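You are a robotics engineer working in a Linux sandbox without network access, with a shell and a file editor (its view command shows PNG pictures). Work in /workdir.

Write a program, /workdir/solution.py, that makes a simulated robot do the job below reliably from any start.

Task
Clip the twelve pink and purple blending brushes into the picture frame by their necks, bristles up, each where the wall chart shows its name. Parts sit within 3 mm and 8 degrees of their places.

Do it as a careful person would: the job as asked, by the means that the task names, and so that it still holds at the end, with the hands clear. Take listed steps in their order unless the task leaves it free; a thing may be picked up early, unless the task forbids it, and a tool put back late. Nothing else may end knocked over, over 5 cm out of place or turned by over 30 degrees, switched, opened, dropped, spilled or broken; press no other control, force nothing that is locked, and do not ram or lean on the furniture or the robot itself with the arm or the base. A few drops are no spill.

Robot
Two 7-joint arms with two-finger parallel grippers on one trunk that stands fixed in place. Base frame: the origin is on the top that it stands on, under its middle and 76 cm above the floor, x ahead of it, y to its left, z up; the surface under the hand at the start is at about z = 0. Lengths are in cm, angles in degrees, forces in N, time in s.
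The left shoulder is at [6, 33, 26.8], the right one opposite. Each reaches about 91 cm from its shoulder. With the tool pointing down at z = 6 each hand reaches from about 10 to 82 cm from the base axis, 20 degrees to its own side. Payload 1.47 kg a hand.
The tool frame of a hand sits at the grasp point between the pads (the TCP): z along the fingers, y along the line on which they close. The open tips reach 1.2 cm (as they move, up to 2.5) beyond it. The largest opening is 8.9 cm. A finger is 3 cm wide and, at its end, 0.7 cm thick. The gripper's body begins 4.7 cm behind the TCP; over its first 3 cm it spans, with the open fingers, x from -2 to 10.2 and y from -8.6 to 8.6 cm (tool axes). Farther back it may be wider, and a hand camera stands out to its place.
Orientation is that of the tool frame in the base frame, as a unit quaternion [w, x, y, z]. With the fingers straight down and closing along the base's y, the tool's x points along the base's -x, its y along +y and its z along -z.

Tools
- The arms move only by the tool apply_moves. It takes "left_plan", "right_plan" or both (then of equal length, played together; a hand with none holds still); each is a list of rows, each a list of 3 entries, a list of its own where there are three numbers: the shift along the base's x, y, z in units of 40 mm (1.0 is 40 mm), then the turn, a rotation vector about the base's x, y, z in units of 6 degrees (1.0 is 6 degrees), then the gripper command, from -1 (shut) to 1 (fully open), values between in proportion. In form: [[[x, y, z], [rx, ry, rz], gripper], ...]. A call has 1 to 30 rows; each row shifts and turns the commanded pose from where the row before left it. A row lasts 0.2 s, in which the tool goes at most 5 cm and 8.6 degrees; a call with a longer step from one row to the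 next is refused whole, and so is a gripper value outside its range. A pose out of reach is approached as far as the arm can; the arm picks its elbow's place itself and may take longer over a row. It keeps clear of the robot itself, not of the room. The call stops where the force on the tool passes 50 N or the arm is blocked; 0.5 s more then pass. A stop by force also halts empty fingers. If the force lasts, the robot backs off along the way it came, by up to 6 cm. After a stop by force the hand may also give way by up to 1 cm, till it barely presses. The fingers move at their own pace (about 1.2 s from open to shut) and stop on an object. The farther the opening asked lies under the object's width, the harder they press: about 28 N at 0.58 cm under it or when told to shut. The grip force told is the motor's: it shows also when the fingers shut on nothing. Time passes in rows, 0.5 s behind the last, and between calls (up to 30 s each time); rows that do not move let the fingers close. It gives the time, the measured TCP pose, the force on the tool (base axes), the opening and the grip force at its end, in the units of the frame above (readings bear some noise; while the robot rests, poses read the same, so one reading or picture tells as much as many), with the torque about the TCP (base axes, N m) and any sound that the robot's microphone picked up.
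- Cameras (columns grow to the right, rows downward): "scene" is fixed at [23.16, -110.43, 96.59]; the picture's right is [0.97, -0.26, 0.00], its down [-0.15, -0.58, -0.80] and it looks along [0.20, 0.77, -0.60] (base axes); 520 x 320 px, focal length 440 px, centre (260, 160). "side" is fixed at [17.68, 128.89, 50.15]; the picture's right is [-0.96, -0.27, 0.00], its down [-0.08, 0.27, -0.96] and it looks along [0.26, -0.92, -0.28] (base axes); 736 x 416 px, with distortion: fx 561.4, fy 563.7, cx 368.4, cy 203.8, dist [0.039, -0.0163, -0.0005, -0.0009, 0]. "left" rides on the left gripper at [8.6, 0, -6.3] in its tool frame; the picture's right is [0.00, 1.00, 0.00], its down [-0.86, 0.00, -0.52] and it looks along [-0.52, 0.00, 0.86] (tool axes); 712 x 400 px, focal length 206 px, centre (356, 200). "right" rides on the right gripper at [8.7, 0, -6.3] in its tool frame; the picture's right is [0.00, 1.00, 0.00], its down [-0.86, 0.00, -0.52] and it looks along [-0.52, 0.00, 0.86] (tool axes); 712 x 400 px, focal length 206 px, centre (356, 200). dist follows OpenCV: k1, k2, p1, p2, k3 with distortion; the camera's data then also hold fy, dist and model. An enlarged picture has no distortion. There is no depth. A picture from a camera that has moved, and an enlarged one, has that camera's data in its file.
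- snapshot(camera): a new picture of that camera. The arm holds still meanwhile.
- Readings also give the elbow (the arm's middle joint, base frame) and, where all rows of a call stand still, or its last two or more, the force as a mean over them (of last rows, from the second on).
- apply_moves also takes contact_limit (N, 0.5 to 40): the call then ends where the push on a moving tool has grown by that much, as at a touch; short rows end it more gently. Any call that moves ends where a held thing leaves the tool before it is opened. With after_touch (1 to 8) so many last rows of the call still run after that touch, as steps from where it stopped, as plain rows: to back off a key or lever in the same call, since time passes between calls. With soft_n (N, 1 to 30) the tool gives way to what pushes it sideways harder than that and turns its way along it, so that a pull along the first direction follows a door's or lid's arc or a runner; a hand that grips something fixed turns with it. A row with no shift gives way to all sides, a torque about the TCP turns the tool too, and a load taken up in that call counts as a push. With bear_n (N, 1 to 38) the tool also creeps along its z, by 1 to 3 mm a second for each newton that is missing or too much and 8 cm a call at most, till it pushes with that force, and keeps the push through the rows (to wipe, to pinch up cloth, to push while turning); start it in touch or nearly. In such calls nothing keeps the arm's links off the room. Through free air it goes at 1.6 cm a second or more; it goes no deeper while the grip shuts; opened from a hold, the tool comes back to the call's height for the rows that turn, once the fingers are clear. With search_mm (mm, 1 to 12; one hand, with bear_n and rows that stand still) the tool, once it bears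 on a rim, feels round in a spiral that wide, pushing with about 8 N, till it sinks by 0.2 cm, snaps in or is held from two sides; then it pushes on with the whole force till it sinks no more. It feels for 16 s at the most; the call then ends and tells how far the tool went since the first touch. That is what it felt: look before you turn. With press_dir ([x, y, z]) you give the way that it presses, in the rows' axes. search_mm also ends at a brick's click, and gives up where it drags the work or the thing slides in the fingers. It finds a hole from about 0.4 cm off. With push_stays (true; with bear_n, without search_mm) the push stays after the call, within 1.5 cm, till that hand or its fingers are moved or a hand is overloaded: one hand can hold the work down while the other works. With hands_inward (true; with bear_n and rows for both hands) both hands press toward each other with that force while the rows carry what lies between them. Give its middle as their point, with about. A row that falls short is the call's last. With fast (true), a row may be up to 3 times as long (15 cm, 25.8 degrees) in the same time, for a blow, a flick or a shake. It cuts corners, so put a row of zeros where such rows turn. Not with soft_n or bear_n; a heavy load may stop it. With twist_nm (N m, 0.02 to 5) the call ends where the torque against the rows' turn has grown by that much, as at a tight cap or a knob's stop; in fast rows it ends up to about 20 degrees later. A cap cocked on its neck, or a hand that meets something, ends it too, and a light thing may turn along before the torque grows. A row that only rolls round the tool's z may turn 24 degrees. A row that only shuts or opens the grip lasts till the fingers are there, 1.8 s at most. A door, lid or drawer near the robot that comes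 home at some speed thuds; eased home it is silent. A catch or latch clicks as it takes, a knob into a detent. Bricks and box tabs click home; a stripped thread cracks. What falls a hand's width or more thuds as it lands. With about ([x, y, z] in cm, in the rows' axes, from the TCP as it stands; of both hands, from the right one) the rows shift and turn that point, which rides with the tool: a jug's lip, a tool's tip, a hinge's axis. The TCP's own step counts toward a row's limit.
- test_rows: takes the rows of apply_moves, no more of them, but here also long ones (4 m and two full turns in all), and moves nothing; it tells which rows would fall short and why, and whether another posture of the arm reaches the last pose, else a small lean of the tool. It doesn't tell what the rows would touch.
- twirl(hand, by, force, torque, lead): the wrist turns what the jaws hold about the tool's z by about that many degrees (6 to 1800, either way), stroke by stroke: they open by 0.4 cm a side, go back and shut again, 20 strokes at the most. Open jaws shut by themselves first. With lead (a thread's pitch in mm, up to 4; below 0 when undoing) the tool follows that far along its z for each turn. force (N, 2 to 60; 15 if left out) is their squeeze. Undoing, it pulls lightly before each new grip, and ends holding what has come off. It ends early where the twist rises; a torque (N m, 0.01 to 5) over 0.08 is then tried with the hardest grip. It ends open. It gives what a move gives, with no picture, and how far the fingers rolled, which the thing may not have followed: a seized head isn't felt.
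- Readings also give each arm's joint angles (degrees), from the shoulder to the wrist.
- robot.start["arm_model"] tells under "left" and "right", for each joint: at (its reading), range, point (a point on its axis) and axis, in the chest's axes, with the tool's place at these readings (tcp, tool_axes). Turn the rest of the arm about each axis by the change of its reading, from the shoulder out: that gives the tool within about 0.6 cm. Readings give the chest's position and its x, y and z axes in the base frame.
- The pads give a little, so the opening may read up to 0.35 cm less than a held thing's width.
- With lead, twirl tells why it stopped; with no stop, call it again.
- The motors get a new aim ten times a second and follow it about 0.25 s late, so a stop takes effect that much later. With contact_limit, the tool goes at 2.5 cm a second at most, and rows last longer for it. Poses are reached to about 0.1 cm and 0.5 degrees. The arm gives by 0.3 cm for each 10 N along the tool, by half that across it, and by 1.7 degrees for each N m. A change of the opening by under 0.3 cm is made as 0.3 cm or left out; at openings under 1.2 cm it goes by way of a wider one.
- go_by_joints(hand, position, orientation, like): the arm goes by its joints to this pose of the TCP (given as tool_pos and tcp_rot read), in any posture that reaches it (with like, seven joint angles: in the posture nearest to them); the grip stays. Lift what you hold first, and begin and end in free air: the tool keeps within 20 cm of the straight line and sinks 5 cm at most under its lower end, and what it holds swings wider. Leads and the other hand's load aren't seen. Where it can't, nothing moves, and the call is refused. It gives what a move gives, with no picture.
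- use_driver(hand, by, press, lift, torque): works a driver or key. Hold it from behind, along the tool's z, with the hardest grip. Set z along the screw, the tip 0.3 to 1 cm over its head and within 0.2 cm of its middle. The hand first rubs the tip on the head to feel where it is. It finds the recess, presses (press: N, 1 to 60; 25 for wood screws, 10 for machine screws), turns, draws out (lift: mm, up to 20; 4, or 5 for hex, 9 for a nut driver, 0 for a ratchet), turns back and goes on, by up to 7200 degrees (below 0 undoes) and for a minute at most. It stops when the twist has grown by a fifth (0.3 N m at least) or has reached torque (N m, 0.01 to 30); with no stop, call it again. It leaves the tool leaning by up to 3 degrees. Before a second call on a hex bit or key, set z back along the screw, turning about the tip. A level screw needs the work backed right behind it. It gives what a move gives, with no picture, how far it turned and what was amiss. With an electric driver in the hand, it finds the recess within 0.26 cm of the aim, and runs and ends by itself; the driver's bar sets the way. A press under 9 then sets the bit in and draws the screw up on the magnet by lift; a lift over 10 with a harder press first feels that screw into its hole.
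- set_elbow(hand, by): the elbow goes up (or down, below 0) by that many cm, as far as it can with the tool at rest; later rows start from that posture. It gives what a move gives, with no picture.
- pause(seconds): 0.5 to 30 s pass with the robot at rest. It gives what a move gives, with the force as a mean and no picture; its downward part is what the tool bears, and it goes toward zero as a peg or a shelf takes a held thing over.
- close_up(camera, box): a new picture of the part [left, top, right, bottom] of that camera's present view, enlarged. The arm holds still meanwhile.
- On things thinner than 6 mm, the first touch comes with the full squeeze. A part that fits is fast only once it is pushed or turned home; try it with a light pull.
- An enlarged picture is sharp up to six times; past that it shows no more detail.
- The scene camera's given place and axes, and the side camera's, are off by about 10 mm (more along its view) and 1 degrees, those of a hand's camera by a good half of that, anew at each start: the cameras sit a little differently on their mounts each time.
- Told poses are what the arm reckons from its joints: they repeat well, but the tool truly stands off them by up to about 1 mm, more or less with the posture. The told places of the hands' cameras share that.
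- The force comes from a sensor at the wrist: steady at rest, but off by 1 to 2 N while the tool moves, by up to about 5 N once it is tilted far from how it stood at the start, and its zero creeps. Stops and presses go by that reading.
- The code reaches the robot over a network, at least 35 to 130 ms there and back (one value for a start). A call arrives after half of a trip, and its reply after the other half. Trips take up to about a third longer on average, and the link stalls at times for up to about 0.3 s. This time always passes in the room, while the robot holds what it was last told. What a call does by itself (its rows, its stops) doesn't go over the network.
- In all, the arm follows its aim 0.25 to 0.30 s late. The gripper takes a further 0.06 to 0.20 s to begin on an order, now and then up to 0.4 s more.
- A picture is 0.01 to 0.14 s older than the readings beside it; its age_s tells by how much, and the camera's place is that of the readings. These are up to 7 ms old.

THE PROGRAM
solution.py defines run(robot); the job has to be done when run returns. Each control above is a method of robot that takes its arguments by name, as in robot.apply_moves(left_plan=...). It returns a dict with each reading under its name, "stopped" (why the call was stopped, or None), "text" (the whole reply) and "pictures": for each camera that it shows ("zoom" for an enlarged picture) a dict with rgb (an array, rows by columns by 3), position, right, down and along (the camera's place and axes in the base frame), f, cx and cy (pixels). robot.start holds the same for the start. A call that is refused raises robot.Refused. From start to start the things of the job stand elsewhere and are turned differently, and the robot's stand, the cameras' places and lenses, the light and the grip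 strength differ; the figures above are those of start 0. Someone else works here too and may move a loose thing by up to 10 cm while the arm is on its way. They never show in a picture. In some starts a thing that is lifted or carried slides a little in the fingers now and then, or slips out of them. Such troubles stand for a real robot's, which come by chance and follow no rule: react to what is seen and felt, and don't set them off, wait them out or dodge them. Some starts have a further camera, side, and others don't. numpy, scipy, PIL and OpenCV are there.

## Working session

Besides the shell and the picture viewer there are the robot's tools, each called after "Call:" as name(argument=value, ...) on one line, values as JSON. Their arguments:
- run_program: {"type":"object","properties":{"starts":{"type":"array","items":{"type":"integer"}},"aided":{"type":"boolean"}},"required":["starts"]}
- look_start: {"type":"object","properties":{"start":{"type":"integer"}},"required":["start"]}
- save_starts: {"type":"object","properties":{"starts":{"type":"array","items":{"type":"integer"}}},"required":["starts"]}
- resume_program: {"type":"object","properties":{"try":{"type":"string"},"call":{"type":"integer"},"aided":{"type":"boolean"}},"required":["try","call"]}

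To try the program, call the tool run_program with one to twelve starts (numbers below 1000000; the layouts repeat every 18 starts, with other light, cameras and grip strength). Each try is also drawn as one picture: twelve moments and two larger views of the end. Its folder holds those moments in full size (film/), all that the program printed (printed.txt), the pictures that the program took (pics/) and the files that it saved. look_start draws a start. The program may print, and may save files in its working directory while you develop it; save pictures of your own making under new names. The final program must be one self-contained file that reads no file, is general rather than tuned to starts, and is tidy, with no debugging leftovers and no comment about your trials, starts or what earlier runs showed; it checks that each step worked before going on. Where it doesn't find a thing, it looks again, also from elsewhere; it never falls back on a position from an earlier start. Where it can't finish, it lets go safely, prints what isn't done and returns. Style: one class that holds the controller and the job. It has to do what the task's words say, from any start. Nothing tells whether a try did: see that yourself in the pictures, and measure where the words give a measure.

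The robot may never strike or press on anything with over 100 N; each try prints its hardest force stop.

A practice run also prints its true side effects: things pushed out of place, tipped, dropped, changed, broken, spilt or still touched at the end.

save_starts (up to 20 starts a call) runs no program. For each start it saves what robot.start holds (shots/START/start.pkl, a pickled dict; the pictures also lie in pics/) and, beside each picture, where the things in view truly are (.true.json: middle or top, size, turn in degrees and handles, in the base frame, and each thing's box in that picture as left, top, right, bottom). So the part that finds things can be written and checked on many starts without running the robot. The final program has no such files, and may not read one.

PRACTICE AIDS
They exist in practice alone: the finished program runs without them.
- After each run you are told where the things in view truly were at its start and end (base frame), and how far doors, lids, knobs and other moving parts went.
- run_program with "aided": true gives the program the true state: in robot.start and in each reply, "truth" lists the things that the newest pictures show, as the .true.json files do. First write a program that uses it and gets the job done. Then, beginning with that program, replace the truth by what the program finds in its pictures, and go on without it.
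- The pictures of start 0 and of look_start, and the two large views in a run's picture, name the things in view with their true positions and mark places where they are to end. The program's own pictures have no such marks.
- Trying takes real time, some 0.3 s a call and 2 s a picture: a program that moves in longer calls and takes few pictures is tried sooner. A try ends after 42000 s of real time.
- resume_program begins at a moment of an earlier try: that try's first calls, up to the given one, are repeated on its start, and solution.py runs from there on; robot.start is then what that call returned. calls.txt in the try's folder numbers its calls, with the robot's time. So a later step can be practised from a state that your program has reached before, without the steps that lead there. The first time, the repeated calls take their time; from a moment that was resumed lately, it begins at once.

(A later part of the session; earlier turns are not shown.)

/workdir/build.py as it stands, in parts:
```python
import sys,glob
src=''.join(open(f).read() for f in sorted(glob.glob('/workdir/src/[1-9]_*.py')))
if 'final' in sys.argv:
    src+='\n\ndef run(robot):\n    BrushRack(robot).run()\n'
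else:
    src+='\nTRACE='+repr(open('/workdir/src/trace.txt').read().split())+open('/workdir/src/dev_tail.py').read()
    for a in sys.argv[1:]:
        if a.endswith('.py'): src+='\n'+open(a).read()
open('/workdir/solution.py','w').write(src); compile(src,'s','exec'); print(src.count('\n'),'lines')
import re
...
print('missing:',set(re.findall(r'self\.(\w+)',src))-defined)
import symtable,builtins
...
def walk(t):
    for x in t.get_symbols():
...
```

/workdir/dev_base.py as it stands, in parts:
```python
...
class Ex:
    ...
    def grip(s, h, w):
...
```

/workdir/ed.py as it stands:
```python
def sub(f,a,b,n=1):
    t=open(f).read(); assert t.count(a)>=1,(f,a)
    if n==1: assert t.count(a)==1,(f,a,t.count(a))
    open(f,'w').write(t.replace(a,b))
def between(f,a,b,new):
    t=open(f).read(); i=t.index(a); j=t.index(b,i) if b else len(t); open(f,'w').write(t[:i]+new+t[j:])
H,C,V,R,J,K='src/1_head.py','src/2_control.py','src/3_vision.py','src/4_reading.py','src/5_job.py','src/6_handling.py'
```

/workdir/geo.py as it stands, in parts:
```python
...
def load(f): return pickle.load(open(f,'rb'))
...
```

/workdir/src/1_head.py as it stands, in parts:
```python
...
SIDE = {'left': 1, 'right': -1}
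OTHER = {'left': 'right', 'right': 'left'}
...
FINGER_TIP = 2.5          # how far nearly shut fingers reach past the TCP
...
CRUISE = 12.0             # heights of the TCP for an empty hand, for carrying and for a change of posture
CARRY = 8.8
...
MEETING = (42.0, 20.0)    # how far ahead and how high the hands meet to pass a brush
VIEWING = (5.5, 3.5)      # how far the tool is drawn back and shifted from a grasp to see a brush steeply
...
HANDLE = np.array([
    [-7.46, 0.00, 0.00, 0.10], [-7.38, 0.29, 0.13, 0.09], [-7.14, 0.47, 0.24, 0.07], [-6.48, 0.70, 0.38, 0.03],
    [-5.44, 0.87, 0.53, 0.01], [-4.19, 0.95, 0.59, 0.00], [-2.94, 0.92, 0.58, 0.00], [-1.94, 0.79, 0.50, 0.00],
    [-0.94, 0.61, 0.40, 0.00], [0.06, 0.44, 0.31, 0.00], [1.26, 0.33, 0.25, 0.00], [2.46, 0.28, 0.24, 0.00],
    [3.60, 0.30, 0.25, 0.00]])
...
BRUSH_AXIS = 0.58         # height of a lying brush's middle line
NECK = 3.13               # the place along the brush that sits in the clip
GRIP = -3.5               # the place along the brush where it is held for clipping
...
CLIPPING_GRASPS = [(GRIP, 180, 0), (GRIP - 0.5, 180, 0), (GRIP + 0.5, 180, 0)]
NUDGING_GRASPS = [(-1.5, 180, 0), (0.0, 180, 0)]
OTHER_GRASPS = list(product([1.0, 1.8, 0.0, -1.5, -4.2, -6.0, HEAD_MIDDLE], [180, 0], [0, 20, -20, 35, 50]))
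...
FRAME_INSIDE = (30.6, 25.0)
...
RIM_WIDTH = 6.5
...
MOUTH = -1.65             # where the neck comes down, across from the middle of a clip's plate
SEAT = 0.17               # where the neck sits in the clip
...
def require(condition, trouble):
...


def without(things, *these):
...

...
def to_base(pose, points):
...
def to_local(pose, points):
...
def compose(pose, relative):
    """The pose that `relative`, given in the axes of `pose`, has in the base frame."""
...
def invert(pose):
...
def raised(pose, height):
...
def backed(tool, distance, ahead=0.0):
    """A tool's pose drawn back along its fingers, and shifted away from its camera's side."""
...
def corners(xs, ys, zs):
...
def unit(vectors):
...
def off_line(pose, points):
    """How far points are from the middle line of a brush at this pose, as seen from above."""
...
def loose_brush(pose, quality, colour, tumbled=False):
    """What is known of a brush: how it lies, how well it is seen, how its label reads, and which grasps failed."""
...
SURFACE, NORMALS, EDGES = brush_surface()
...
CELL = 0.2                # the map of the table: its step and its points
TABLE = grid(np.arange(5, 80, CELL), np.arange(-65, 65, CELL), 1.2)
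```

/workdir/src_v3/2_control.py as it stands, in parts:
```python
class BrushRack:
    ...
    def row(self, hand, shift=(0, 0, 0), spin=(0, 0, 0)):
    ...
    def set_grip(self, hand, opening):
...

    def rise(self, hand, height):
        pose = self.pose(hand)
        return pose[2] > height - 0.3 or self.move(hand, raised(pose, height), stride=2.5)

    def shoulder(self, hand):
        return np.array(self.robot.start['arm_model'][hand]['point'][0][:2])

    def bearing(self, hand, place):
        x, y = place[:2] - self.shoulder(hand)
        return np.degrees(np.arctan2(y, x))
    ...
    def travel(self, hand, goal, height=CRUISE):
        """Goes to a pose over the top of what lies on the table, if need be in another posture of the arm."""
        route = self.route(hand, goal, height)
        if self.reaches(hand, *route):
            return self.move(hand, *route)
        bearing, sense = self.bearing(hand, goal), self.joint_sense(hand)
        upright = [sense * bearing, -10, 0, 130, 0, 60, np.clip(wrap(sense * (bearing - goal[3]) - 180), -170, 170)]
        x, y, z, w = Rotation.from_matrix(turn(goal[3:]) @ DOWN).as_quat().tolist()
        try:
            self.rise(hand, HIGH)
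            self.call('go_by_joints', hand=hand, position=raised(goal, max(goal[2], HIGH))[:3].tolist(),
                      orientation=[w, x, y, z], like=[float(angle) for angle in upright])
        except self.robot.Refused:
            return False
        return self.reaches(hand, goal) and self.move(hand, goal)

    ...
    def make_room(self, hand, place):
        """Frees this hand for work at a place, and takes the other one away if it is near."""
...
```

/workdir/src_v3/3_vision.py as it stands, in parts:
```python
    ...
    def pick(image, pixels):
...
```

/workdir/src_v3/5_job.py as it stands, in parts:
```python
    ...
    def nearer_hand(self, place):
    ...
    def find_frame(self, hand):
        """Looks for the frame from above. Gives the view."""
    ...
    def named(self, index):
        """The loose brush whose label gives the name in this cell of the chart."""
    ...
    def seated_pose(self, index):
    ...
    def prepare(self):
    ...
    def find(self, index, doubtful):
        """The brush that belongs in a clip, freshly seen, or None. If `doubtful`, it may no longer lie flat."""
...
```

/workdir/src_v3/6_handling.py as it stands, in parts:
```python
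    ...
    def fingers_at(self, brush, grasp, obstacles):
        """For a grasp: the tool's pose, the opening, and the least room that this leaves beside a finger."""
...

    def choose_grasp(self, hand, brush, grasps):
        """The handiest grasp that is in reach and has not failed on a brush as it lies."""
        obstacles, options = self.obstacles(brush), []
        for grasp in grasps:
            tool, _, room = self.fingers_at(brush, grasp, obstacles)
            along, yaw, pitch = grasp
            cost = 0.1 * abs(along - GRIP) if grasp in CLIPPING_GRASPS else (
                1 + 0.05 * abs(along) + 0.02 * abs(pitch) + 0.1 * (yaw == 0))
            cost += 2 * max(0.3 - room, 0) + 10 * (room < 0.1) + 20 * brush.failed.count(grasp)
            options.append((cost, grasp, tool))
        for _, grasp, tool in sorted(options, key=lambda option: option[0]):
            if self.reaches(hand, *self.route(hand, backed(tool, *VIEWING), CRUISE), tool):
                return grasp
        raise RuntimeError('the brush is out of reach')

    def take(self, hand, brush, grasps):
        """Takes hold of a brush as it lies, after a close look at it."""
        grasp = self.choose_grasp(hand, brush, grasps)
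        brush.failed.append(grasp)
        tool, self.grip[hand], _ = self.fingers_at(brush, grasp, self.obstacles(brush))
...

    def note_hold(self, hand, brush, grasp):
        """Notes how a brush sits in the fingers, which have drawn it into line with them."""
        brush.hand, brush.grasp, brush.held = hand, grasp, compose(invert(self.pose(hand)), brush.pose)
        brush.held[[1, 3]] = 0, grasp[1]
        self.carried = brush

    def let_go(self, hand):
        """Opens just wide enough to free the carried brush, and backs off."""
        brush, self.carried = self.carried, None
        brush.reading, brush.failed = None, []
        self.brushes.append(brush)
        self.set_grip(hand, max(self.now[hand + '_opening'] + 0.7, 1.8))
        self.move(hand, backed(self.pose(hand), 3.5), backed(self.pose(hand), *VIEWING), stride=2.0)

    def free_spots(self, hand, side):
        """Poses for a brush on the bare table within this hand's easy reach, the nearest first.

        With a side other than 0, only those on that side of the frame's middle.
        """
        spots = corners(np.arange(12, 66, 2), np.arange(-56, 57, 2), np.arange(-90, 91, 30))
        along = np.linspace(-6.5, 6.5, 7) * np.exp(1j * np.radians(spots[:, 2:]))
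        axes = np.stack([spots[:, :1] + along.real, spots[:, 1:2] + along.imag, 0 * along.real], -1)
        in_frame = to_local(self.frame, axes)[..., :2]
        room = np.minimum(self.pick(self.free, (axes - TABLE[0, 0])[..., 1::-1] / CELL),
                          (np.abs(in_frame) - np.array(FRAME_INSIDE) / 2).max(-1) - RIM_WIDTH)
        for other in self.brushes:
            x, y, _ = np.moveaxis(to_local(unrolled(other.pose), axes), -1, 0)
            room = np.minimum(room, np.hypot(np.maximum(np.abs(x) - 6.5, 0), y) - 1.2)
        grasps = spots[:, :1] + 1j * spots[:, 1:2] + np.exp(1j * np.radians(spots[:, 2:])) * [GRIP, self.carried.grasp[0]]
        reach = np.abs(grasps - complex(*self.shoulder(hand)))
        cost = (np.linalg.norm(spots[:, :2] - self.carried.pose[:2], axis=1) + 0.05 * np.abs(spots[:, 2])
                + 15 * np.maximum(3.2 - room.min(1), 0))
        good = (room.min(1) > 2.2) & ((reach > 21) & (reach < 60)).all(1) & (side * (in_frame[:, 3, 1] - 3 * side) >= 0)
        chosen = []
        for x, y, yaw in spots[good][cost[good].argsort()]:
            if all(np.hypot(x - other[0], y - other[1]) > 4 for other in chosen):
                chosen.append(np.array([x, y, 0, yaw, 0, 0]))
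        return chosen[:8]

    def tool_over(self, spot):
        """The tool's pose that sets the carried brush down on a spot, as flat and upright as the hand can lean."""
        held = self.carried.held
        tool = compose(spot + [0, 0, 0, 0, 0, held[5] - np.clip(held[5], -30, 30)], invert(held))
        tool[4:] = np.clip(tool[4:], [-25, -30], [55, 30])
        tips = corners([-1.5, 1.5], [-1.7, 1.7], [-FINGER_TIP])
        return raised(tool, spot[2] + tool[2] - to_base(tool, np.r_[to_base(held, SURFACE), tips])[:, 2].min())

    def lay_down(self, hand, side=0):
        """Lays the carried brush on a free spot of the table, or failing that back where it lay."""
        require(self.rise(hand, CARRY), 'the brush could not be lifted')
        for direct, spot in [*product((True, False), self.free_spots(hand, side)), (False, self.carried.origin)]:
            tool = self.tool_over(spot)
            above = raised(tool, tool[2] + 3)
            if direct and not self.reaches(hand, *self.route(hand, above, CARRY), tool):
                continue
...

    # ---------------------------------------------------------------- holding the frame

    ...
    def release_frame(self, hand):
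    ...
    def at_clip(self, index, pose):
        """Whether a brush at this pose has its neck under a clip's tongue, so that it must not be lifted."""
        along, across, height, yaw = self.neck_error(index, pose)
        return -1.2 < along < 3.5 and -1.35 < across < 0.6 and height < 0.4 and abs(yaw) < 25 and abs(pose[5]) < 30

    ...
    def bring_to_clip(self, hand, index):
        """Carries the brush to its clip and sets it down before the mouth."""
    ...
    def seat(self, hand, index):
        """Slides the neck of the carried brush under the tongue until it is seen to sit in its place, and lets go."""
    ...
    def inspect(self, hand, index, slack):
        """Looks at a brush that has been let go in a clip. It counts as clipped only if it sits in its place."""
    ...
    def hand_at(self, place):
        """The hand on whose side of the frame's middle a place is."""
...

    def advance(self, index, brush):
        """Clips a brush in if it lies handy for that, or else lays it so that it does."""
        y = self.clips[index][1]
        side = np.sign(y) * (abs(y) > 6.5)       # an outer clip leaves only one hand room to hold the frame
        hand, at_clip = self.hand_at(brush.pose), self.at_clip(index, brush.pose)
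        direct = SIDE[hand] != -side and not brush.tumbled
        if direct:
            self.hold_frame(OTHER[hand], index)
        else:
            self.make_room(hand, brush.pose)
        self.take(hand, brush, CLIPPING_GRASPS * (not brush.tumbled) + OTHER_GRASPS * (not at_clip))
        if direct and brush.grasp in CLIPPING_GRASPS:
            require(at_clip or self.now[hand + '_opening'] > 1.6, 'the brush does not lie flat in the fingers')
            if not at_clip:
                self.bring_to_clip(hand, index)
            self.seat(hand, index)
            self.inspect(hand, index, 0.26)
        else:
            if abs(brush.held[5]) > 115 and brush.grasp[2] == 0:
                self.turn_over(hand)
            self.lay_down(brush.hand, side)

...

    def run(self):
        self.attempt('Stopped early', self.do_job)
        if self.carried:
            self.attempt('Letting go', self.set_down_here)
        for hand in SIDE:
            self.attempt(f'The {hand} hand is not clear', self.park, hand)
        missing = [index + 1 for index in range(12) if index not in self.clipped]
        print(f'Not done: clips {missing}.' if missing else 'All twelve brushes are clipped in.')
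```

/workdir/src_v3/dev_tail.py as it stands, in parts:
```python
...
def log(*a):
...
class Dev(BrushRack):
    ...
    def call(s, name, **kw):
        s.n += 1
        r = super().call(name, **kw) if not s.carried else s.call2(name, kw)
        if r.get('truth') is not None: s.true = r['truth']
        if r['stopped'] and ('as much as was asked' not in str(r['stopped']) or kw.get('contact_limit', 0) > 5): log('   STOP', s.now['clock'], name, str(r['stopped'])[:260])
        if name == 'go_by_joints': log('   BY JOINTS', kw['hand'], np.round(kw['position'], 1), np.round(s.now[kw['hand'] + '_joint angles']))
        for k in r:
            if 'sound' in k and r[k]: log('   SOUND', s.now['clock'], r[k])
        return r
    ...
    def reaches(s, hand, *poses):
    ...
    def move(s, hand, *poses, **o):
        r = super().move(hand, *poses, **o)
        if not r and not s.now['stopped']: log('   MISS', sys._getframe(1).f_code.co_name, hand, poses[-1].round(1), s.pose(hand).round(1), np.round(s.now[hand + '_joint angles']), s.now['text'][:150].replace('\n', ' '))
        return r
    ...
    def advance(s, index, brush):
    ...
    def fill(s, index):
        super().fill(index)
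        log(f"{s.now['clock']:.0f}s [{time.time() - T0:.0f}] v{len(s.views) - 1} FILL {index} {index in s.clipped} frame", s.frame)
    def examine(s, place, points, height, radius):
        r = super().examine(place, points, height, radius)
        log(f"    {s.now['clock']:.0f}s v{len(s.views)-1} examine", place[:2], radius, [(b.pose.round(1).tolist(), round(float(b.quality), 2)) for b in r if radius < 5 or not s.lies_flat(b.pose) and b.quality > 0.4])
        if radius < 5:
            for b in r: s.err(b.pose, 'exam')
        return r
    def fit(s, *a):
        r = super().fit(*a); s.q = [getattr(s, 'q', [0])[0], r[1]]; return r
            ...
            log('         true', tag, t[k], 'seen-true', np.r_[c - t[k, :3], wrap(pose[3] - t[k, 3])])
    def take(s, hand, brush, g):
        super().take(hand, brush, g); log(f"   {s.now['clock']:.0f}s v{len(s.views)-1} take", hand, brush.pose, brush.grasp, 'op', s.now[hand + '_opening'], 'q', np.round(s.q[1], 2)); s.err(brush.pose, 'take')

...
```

View /workdir/tmp/m.png

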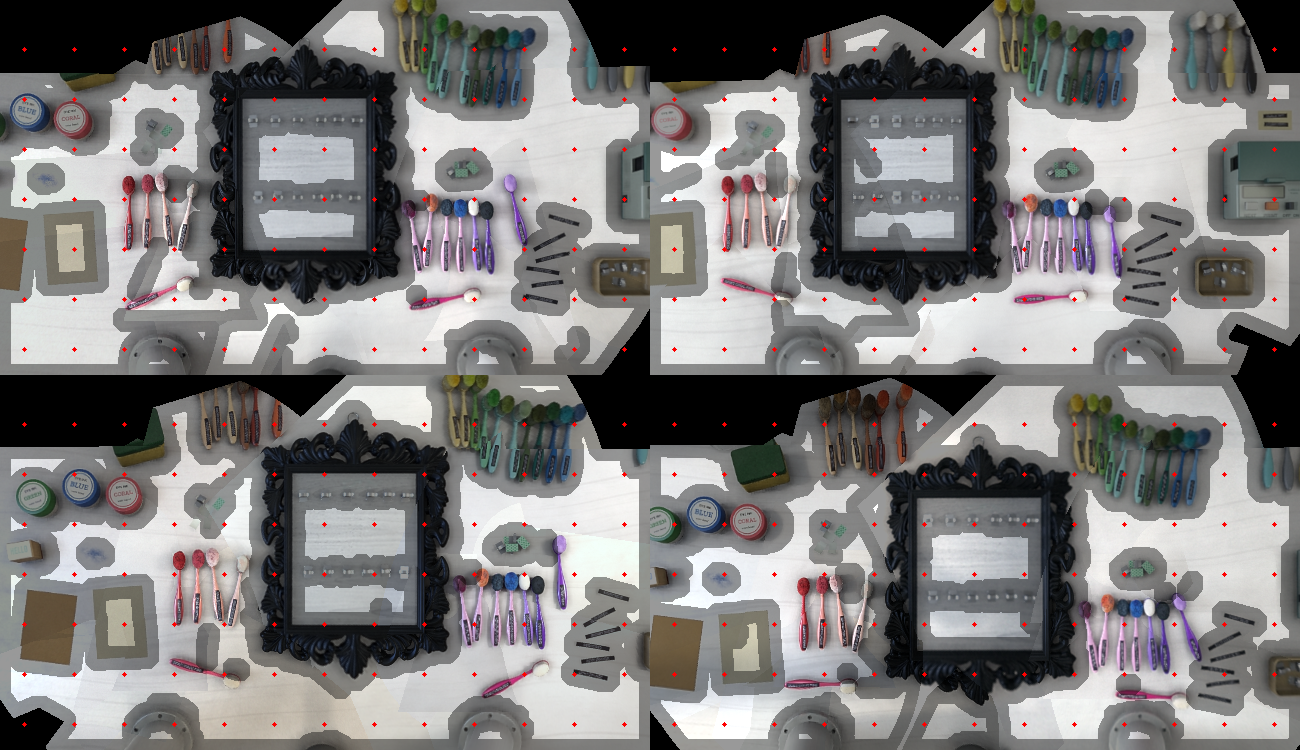

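```bash
cd /workdir; cat > tmp/e2.py <<'EOF'
import sys; sys.path.insert(0,'/workdir')
from ed import *
# control
between(C,"    def rise(self, hand, height):","    def shoulder(",'''    def rise(self, hand, height):
        """Goes up to a height; near its shoulder the hand may have to move ahead for that."""
        for ahead in (0, 0, 3, 6):
            pose = self.pose(hand)
            if pose[2] < height - 1.4:
                self.move(hand, raised(pose, height) + [ahead, 0, 0, 0, 0, 0], stride=2.5)
        return self.pose(hand)[2] > height - 1.4

''')
sub(C,'''        route = self.route(hand, goal, height)
        if self.reaches(hand, *route):
''','''        if abs(self.now[hand + '_joint angles'][4]) > 40 and abs(self.pose(hand)[5]) < 5:
            self.attempt('Raising the elbow', self.call, 'set_elbow', hand=hand, by=20)
        route = self.route(hand, goal, height)
        if self.reaches(hand, *route):
''')
# grasps
between(K,"    def choose_grasp(","    def take(",'''    def choose_grasp(self, hand, brush, grasps):
        """The handiest grasp that is in reach and least like those that have failed on a brush as it lies."""
        obstacles, options = self.obstacles(brush), []
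        handy = 0 if 45 < -SIDE[hand] * brush.pose[5] < 135 else 180      # so that one pass turns it upright
        for grasp in grasps:
            tool, _, room = self.fingers_at(brush, grasp, obstacles)
            along, yaw, pitch = grasp
            cost = 0.1 * abs(along - GRIP) if grasp in CLIPPING_GRASPS else (
                1 + 0.05 * abs(along) + 0.02 * abs(pitch) + 0.1 * (yaw != handy))
            cost += 2 * max(0.3 - room, 0) + 10 * (room < 0.1) + 20 * brush.failed.count(grasp)
            cost += sum(1 + (abs(pitch) == abs(failed[2])) for failed in brush.failed if abs(along - failed[0]) < 1.1)
            options.append((cost, grasp, tool))
        for margin, (_, grasp, tool) in product((1.5, 0), sorted(options, key=lambda option: option[0])):
            nearer = tool + np.r_[margin * unit(self.shoulder(hand) - tool[:2]), 0, 0, 0, 0]
            if self.reaches(hand, *self.route(hand, backed(tool, *VIEWING), CRUISE), tool, nearer):
                return grasp
        raise RuntimeError('the brush is out of reach')

''')
between(K,"    def note_hold(","    def let_go(",'''    def note_hold(self, hand, brush, grasp):
        """Notes how a brush sits in the fingers, which have drawn it into line and turned it flat or on edge."""
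        brush.hand, brush.grasp, brush.held = hand, grasp, compose(invert(self.pose(hand)), brush.pose)
        brush.held[[1, 3]] = 0, grasp[1]
        if brush.tumbled and grasp[0] < NECK:
            between = np.interp(grasp[0] + np.linspace(-1.5, 1.5, 7), HANDLE[:, 0], HANDLE[:, 1:3].sum(1)).max()
            on_edge, roll = self.now[hand + '_opening'] < between - 0.05, brush.held[5]
            brush.held[5] = np.copysign(90, roll) if on_edge else 180 * (abs(roll) > 90)
        self.carried = brush

''')
between(K,"    def free_spots(","    # ---------------------------------------------------------------- holding the frame",'''    def free_spots(self, hand, side):
        """Poses for the carried brush on the bare table, the handiest first.

        With a side other than 0, those on that side of the frame's middle go before all others.
        """
        spots = corners(np.arange(16, 62, 2), np.arange(-56, 57), [-90, -45, -20, 0, 20, 45, 90])
        middles, ways = spots[:, :1] + 1j * spots[:, 1:2], np.exp(1j * np.radians(spots[:, 2:]))
        lines = middles + ways * np.linspace(-6.5, 6.5, 7)
        lines = np.dstack([lines.real, lines.imag, np.zeros(lines.shape)])
        in_frame = to_local(self.frame, lines)[..., :2]
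        room = np.min([self.pick(self.free, (lines - TABLE[0, 0])[..., 1::-1] / CELL),
                       (np.abs(in_frame) - np.array(FRAME_INSIDE) / 2).max(-1) - RIM_WIDTH,
                       *(off_line(other.pose, lines) - 1.2 for other in self.brushes)], (0, 2))
        grasps = middles + ways * [GRIP, self.carried.grasp[0]]
        reach = {name: np.abs(grasps - complex(*self.shoulder(name))) for name in SIDE}
        nearest = np.min([np.abs(grasps), *reach.values()], (0, 2))       # to the trunk and the shoulders
        cost = (np.linalg.norm(spots[:, :2] - self.carried.pose[:2], axis=1) + 0.05 * np.abs(spots[:, 2])
                + 15 * np.maximum(3.2 - room, 0) + 5 * np.maximum(28 - nearest, 0)
                + 2 * np.maximum(reach[hand].max(1) - 58, 0) + 200 * (side * (in_frame[:, 3, 1] - 2 * side) < 0))
        good = (room > 2.2) & (nearest > 19) & (reach[hand].max(1) < 68)
        chosen = []
        for x, y, yaw in spots[good][cost[good].argsort()]:
            if len(chosen) < 8 and all(np.hypot(x - other[0], y - other[1]) > 4 for other in chosen):
                chosen.append(np.array([x, y, 0, yaw, 0, 0]))
        return chosen

    def tool_over(self, spot):
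        """The tool's pose that sets the carried brush down on a spot, as flat and upright as the hand can lean."""
        held = self.carried.held
        tool = compose(spot + [0, 0, 0, 0, 0, held[5] * (abs(held[5]) > 20)], invert(held))
        tool[4:] = np.clip(tool[4:], [-25, -20], [55, 20])
        tips = corners([-1.5, 1.5], [-1.7, 1.7], [-FINGER_TIP])
        return raised(tool, spot[2] + tool[2] - to_base(tool, np.r_[to_base(held, SURFACE), tips])[:, 2].min())

    def lay_down(self, hand, side=0):
        """Lays the carried brush on a free spot of the table, or failing that where it lay or where it is."""
        spots = self.free_spots(hand, side) if self.rise(hand, CARRY) else []
        for direct, spot in [*product((True, False), spots), (True, self.carried.origin)]:
            tool = self.tool_over(spot)
            above = raised(tool, tool[2] + 3)
            if direct and not self.reaches(hand, *self.route(hand, above, CARRY), tool):
                continue
            self.make_room(hand, spot)
            if self.travel(hand, above, CARRY):
                self.move(hand, raised(tool, tool[2] - 0.3), stride=0.3, contact_limit=4)
                if self.pose(hand)[2] < tool[2] + 1.2:
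                    return self.let_go(hand)
        return self.set_down_here()

    def set_down_here(self):
        """Lowers the carried brush until it touches something, and lets go of it."""
        hand = self.carried.hand
        self.move(hand, raised(self.pose(hand), FINGER_TIP), stride=0.3, contact_limit=4)
        self.let_go(hand)

    def pass_over(self, giver):
        """Turns the carried brush by a quarter or a half turn, by passing it between hands that lean to each other."""
        taker, brush = OTHER[giver], self.carried
        along, yaw, _ = brush.grasp
        grasp = (along + 4.7 if along <= -3 else min(GRIP, along - 4.5), yaw, 0)
        lean = 90 if abs(brush.held[5]) > 135 else 50
        upright = {hand: np.array([MEETING[0], 16 * SIDE[hand], MEETING[1], 180, 0, 0]) for hand in SIDE}
        leaning = {hand: upright[hand] + np.array([0, -6, 0, 0, 0, lean]) * SIDE[hand] for hand in SIDE}
        require(self.rise(giver, CARRY), 'the brush could not be lifted')
        self.release_frame(taker)
        self.grip[taker] = 4.5
        for hand in (taker, giver):
            self.make_room(hand, upright[hand] + [0, 14 * SIDE[hand], 0, 0, 0, 0])
            require(self.travel(hand, upright[hand]), 'the hands did not get to each other')
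        try:
            require(self.move(giver, leaning[giver], backed(leaning[giver], -8)), 'the brush could not be held out')
            tool = backed(np.r_[to_base(brush.pose, [grasp[0], 0, 0]), leaning[taker][3:]], FINGER_TIP - 0.8)
            require(self.move(taker, backed(tool, 8), backed(tool, 3)) and self.move(taker, tool, contact_limit=4)
                    and self.set_grip(taker, 0) > 0.3, 'the other hand did not get the brush')
            self.note_hold(taker, brush, grasp)
        finally:
            holder = brush.hand
            self.set_grip(OTHER[holder], 4.5)
            for hand in (OTHER[holder], holder):
                self.move(hand, backed(self.pose(hand), 6), upright[hand])

''')
sub(K,"abs(yaw) < 25 and abs(pose[5]) < 30","abs(yaw) < 40 and abs(pose[5]) < 30")
between(K,"        self.take(hand, brush, CLIPPING_GRASPS * (not","    def run(self):",'''        self.take(hand, brush, CLIPPING_GRASPS * (not brush.tumbled) + (NUDGING_GRASPS if at_clip else OTHER_GRASPS))
        if direct and (at_clip or brush.grasp in CLIPPING_GRASPS):
            if not at_clip:
                require(self.now[hand + '_opening'] > 1.6, 'the brush does not lie flat in the fingers')
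                self.bring_to_clip(hand, index)
            self.seat(hand, index)
            self.inspect(hand, index, 0.26)
        else:
            for _ in range(2):
                if abs(brush.held[5]) > 45 and brush.grasp[2] == 0:
                    self.pass_over(brush.hand)
            self.lay_down(brush.hand, side)

    def fill(self, index):
        """Works at one clip until its brush sits in it, or some attempts have gone by. True if nothing went wrong."""
        smooth, doubtful = True, False
        for _ in range(7):
            try:
                brush = self.find(index, doubtful)
                if brush is None:
                    print(f'Clip {index + 1}: its brush was not found.')
                    break
                self.advance(index, brush)
                doubtful = abs(brush.pose[5]) > 20
            except (RuntimeError, self.robot.Refused) as trouble:
                print(f'Clip {index + 1}: {trouble}.')
                smooth, doubtful = False, True
            if self.carried:
                self.attempt('Laying the brush down', self.lay_down, self.carried.hand)
            if index in self.clipped:
                return smooth
        return False

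    def check_all(self):
        """Looks closely at each of the clipped brushes once more."""
        hand = self.nearer_hand(self.frame)
        self.find_frame(hand)
        for index in sorted(self.clipped):
            pose = self.last_seen[index].pose = self.seated_pose(index)
            tool = compose(pose, np.array([GRIP, 0, FINGER_TIP - BRUSH_AXIS, 180, 0, 0]))
            self.make_room(hand, pose)
            require(self.travel(hand, backed(tool, *VIEWING)), 'the frame could not be looked over')
            self.attempt(f'Clip {index + 1}', self.inspect, hand, index, 0.3)

    def do_job(self):
        """Fills each row from left to right, so that the room before each mouth is free, with few changes of hands."""
        self.prepare()
        rounds, hand = [0] * len(self.clips), 'left'

        def hand_for(index):
            brush = self.named(index)
            return self.hand_at(brush.pose) if brush else None

        def next_clips():
            rows = [[k for k in range(first, first + 6) if k not in self.clipped and rounds[k] < 3] for first in (0, 6)]
            return [row[0] for row in rows if row]

        while next_clips():
            index = min(next_clips(), key=lambda index: (rounds[index], hand_for(index) != hand))
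            hand = hand_for(index)
            rounds[index] += 1
            if not self.fill(index) or not next_clips():
                self.attempt('Looking over the frame', self.check_all)

    def attempt(self, topic, step, *arguments, **options):
        """Takes a step, and tells what went wrong if it fails."""
        try:
            step(*arguments, **options)
        except (RuntimeError, self.robot.Refused) as trouble:
            print(f'{topic}: {trouble}.')

''')
D='src/dev_tail.py'
sub(D,"""        super().fill(index)
""","""        r = super().fill(index)
""")
sub(D,"""FILL {index} {index in s.clipped} frame", s.frame)
""","""FILL {index} {index in s.clipped} frame", s.frame)
        return r
    def let_go(s, hand):
        log('      let go', hand, s.carried.pose, np.round(s.now[hand + '_joint angles'])); super().let_go(hand)
    def note_hold(s, hand, brush, grasp):
        super().note_hold(hand, brush, grasp)
        if brush.tumbled: log('      hold', hand, grasp, 'held', brush.held, 'op', s.now[hand + '_opening'])
""")
sub(D,"""        for k in r:
""","""        if name == 'set_elbow': log('   ELBOW', s.now['clock'], kw['hand'], np.round(q0), np.round(s.now[kw['hand'] + '_joint angles']))
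        for k in r:
""")
sub(D,"""        s.n += 1
""","""        s.n += 1; q0 = s.now.get(kw.get('hand', 'left') + '_joint angles')
""")
sub(D,"if not r and not s.now['stopped']: log(","if not r and not s.now['stopped'] and sys._getframe(2).f_code.co_name != 'release_frame': log(")
open('src/trace.txt','w').write('pass_over search check_all set_down_here')
EOF
python tmp/e2.py; python build.py
cat > t20.py <<'EOF'
from dv import *
for run in ['020_start72','020_start73','021_start95','021_start101']:
    s=D(run); top,s.free,s.frame,s.clips,P=pickle.load(open(f'tmp/map_{run}.pkl','rb'))
    s.shoulder=lambda h: np.array([6,33*SIDE[h]])
    B=[loose_brush(p,1,None) for p in P]; y0=s.frame[1]
    print(run,s.frame[:2])
    for name,xy,hand,side,gone in [('lilac',(32.5,-21.9),'right',0,1),('rose',(36.6,23.6),'left',0,0),('indigo',(32.2,-36.9),'right',-1,1),('right->left',(32.5,-21.9),'right',1,0),('left->right',(36.6,23.6),'left',-1,0),('right->left gone',(32.5,-21.9),'right',1,1)]:
        b=min(B,key=lambda b:np.linalg.norm(b.pose[:2]-[xy[0]+s.frame[0]-45,xy[1]+y0])); b.grasp=(1.0,180,0); s.carried=b
        s.brushes=[o for o in without(B,b) if not(gone and y0<o.pose[1]<y0+33)]
        t=time.time(); print('  ',name,[tuple(int(v) for v in p[[0,1,3]]) for p in s.free_spots(hand,side)[:6]],round(time.time()-t,1))
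EOF
python t20.py
```

```text
1605 lines
missing: set()
undefined __class__ g
020_start72 [45.01  3.92]
   lilac [(50, -21, -20), (52, -25, -90), (52, -30, 90), (48, -41, 20), (50, -37, 45), (46, -45, -20)] 0.1
   rose [(54, 27, 0), (48, 42, -20), (52, 41, -20), (46, 46, -45), (56, 39, -20), (42, 43, 0)] 0.1
   indigo [(48, -42, 0), (44, -45, 45), (50, -38, 45), (48, -47, 0), (42, -50, 45), (52, -43, 0)] 0.1
   right->left [(50, -21, -20), (52, -25, -90), (52, -30, 90), (48, -41, 20), (50, -37, 45), (46, -45, -20)] 0.1
   left->right [(18, -8, 90), (54, 27, 0), (48, 42, -20), (52, 41, -20), (46, 46, -45), (56, 39, -20)] 0.1
   right->left gone [(32, 29, 0), (28, 30, 20), (50, -21, -20), (52, -25, -90), (52, -30, 90), (48, -41, 20)] 0.1
020_start73 [44.83 14.1 ]
   lilac [(50, -11, -20), (52, -15, 90), (48, -25, 45), (46, -30, 20), (52, -20, 90), (50, -31, -20)] 0.1
   rose [(38, 36, 0), (42, 37, 0), (46, 36, 0), (54, 51, -20), (50, 37, 0), (54, 36, 0)] 0.1
   indigo [(46, -30, 20), (48, -25, 45), (48, -34, 0), (44, -36, 45), (40, -32, 0), (42, -40, 45)] 0.1
   right->left [(50, -11, -20), (52, -15, 90), (48, -25, 45), (46, -30, 20), (52, -20, 90), (50, -31, -20)] 0.1
   left->right [(50, -8, 0), (50, -13, -45), (54, -10, 20), (16, -12, 90), (38, 36, 0), (42, 37, 0)] 0.1
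   right->left gone [(50, -11, -20), (52, -15, 90), (48, -25, 45), (46, -30, 20), (52, -20, 90), (50, -31, -20)] 0.1
021_start95 [45.1  -6.01]
   lilac [(50, -33, -45), (52, -37, 90), (46, -52, 0), (52, -29, 0), (52, -42, 90), (50, -53, 0)] 0.1
   rose [(46, 17, 0), (40, 17, 0), (34, 17, 0), (50, 16, 0), (48, 32, -20), (52, 31, -20)] 0.1
   indigo [(46, -52, 0), (44, -56, 45), (50, -53, 0), (50, -33, -45), (52, -43, -90), (54, -54, 0)] 0.1
   right->left [(16, 13, -45), (50, -33, -45), (52, -37, -90), (46, -52, 0), (52, -29, 0), (52, -42, -90)] 0.1
   left->right [(16, -15, -90), (46, 17, 0), (40, 17, 0), (34, 17, 0), (50, 16, 0), (48, 32, -20)] 0.1
   right->left gone [(34, 18, 0), (40, 18, 0), (46, 17, 0), (36, 22, 20), (30, 19, 20), (50, 16, 0)] 0.1
021_start101 [39.88 -1.07]
   lilac [(46, -25, 0), (48, -31, -90), (42, -47, 0), (44, -43, 45), (48, -36, 90), (46, -48, 0)] 0.1
   rose [(42, 38, -45), (46, 36, -20), (50, 34, -20), (40, 42, -45), (36, 38, 0), (30, 38, 0)] 0.1
   indigo [(40, -48, -20), (44, -47, 0), (42, -52, 0), (38, -54, 45), (36, -47, 0), (46, -25, 0)] 0.1
   right->left [(46, -25, 0), (48, -31, -90), (42, -47, 0), (44, -43, 45), (48, -36, -90), (46, -48, 0)] 0.1
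   left->right [(42, 38, -45), (46, 36, -20), (50, 34, -20), (40, 42, -45), (36, 38, 0), (30, 38, 0)] 0.1
   right->left gone [(34, 26, 45), (30, 27, 20), (26, 24, 20), (46, -25, 0), (48, -31, 90), (42, -47, 0)] 0.1
```

```bash
cd /workdir; cat > tmp/e3.py <<'EOF'
import sys; sys.path.insert(0,'/workdir')
from ed import *
sub(K,'''        """Poses for the carried brush on the bare table, the handiest first.

        With a side other than 0, those on that side of the frame's middle go before all others.
        """
''','''        """Poses for the carried brush on the bare table, the handiest first; with a side other than 0, on that side."""
''')
sub(K,''' + 2 * np.maximum(reach[hand].max(1) - 58, 0) + 200 * (side * (in_frame[:, 3, 1] - 2 * side) < 0))
        good = (room > 2.2) & (nearest > 19) & (reach[hand].max(1) < 68)
''',''' + 2 * np.maximum(reach[hand].max(1) - 58, 0))
        good = (room > 2.2) & (nearest > 22) & (reach[hand].max(1) < 68) & (side * in_frame[:, 3, 1] >= 3 * abs(side))
''')
sub(K,"if len(chosen) < 8 and","if len(chosen) < 5 and")
between(K,"    def lay_down(","            tool = self.tool_over(spot)",'''    def lay_down(self, hand, index):
        """Lays the carried brush on a free spot for the hand that is to clip it, or failing that wherever it can."""
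        side = self.side_of(index) * (abs(self.carried.held[5]) < 45)
        mouths = [compose(self.seated_pose(k), np.array([0, MOUTH - SEAT - 0.2, -BRUSH_AXIS, 0, 0, 0]))
                  for k in range(index, index + abs(side) + (side > 0))]
        spots = self.free_spots(hand, side) + mouths + self.free_spots(hand, 0) + [self.carried.origin]
        for direct, spot in product((True, False), spots) if self.rise(hand, CARRY) else []:
''')
sub(K,'''    def advance(self, index, brush):
        """Clips a brush in if it lies handy for that, or else lays it so that it does."""
        y = self.clips[index][1]
        side = np.sign(y) * (abs(y) > 6.5)       # an outer clip leaves only one hand room to hold the frame
''','''    def side_of(self, index):
        """The side whose hand has to fill a clip so that the other has room to hold the frame; 0 if either can."""
        y = self.clips[index][1]
        return int(np.sign(y)) if abs(y) > 6.5 else 0

    def advance(self, index, brush):
        """Clips a brush in if it lies handy for that, or else lays it so that it does."""
''')
sub(K,"direct = SIDE[hand] != -side and","direct = SIDE[hand] != -self.side_of(index) and")
sub(K,"self.lay_down(brush.hand, side)","self.lay_down(brush.hand, index)")
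sub(K,"self.lay_down, self.carried.hand)","self.lay_down, self.carried.hand, index)")
EOF
python tmp/e3.py; python build.py; sed -i "s/('left->right',(36.6,23.6),'left',-1,0)/('left->right',(33.7,-25),'left',-1,2)/; s/if not(gone and y0<o.pose\[1\]<y0+33)/if not(gone and y0<o.pose[1]<y0+33) and not (gone==2 and y0-23<o.pose[1]<y0 and o.pose[0]>s.frame[0]-18)/" t20.py; python t20.py; python - <<'EOF'
import pickle,numpy as np
P=pickle.load(open('/workdir/runs/021_start95/dev.pkl','rb')); print(np.round(P['clips'],2)[:,[0,1,3]])
EOF
```

```text
1608 lines
missing: set()
undefined __class__ g
020_start72 [45.01  3.92]
   lilac [(50, -21, -20), (52, -25, 90), (52, -30, -90), (48, -41, 20), (50, -37, 45)] 0.1
   rose [(54, 27, 0), (48, 42, -20), (52, 41, -20), (46, 46, -45), (56, 39, -20)] 0.1
   indigo [(48, -42, 0), (44, -45, 45), (50, -38, 45), (48, -47, 0), (42, -50, 45)] 0.1
   right->left [] 0.1
   left->right [(30, -20, 0)] 0.1
   right->left gone [(32, 29, 0)] 0.1
020_start73 [44.83 14.1 ]
   lilac [(50, -11, -20), (52, -15, 90), (48, -25, 45), (46, -30, 20), (52, -20, -90)] 0.1
   rose [(38, 36, 0), (42, 37, 0), (46, 36, 0), (54, 51, -20), (50, 37, 0)] 0.1
   indigo [(46, -30, 20), (48, -25, 45), (48, -34, 0), (44, -36, 45), (40, -32, 0)] 0.1
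   right->left [] 0.1
   left->right [(34, -9, 0), (38, -10, 0), (42, -9, 0), (46, -10, 0), (30, -10, 0)] 0.1
   right->left gone [] 0.1
021_start95 [45.1  -6.01]
   lilac [(50, -33, -45), (52, -37, -90), (46, -52, 0), (52, -29, 0), (52, -42, 90)] 0.1
   rose [(46, 17, 0), (40, 17, 0), (34, 17, 0), (50, 16, 0), (48, 32, -20)] 0.1
   indigo [(46, -52, 0), (44, -56, 45), (50, -53, 0), (50, -33, -45), (52, -43, 90)] 0.1
   right->left [] 0.1
   left->right [] 0.1
   right->left gone [(34, 18, 0), (40, 18, 0), (46, 17, 0), (36, 22, 20), (30, 19, 20)] 0.1
021_start101 [39.88 -1.07]
   lilac [(46, -25, 0), (48, -31, -90), (42, -47, 0), (44, -43, 45), (48, -36, 90)] 0.1
   rose [(42, 38, -45), (46, 36, -20), (50, 34, -20), (40, 42, -45), (36, 38, 0)] 0.1
   indigo [(40, -48, -20), (44, -47, 0), (42, -52, 0), (38, -54, 45), (36, -47, 0)] 0.1
   right->left [] 0.1
   left->right [(36, -25, 0), (32, -24, 0), (40, -24, 0)] 0.0
   right->left gone [(34, 26, 45), (30, 24, -20)] 0.1
[[ 10.8   10.22   2.5 ]
 [ 10.78   5.8    1.  ]
 [ 10.86   1.38   0.  ]
 [ 10.86  -3.22  -1.5 ]
 [ 10.9   -6.66  -1.  ]
 [ 10.74 -10.3   -0.5 ]
 [ -4.6    9.18  -0.5 ]
 [ -4.48   5.26  -1.  ]
 [ -4.52   1.36  -0.5 ]
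 [ -4.42  -2.56   1.  ]
 [ -4.36  -6.22   2.  ]
 [ -4.62  -9.84  -1.5 ]]
```

```bash
cd /workdir; cat > tmp/e4.py <<'EOF'
import sys; sys.path.insert(0,'/workdir')
from ed import *
sub(K,'''        y = self.clips[index][1]
        return int(np.sign(y)) if abs(y) > 6.5 else 0
''','''        y = self.clips[index][1] + (MOUTH + SEAT) / 2
        return int(np.sign(y)) if abs(y) > 5 else 0
''')
EOF
python tmp/e4.py
cat > tmp/roll.py <<'EOF'

_take = Dev.take
def _rolled(s, hand, brush, g):
    _take(s, hand, brush, g)
    if not hasattr(s, 'todo'):
        s.rng = np.random.default_rng(int(abs(s.robot.start['pictures']['scene']['position'][0]) * 1000))
        s.todo = {int(s.rng.choice([0, 6])), int(s.rng.choice([4, 5, 10, 11])), int(s.rng.choice([2, 3, 8, 9]))}
    index = [k for k, b in enumerate(s.last_seen) if b is brush][0]
    if index in s.todo and not s.at_clip(index, brush.pose):
        s.todo.discard(index)
        s.rise(hand, 12); spot = s.free_spots(hand, 0)[0]; tool = raised(s.tool_over(spot), 12)
        s.travel(hand, tool, 12); roll = float(s.rng.choice([-1, 1]) * s.rng.uniform(50, 75))
        s.move(hand, tool + [0, 0, -2, 0, 0, roll]); s.carried = None
        s.set_grip(hand, 5); brush.pose = compose(s.pose(hand), brush.held); s.move(hand, backed(s.pose(hand), 5), tool + [0, 0, 3, 0, 0, 0])
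        log('   INJECT', s.now['clock'], index, brush.pose)
        raise RuntimeError('the brush slipped (injected)')
Dev.take = _rolled
Dev.patience = 14
EOF
python build.py tmp/roll.py
```

```text
1627 lines
missing: set()
undefined __class__ g
```

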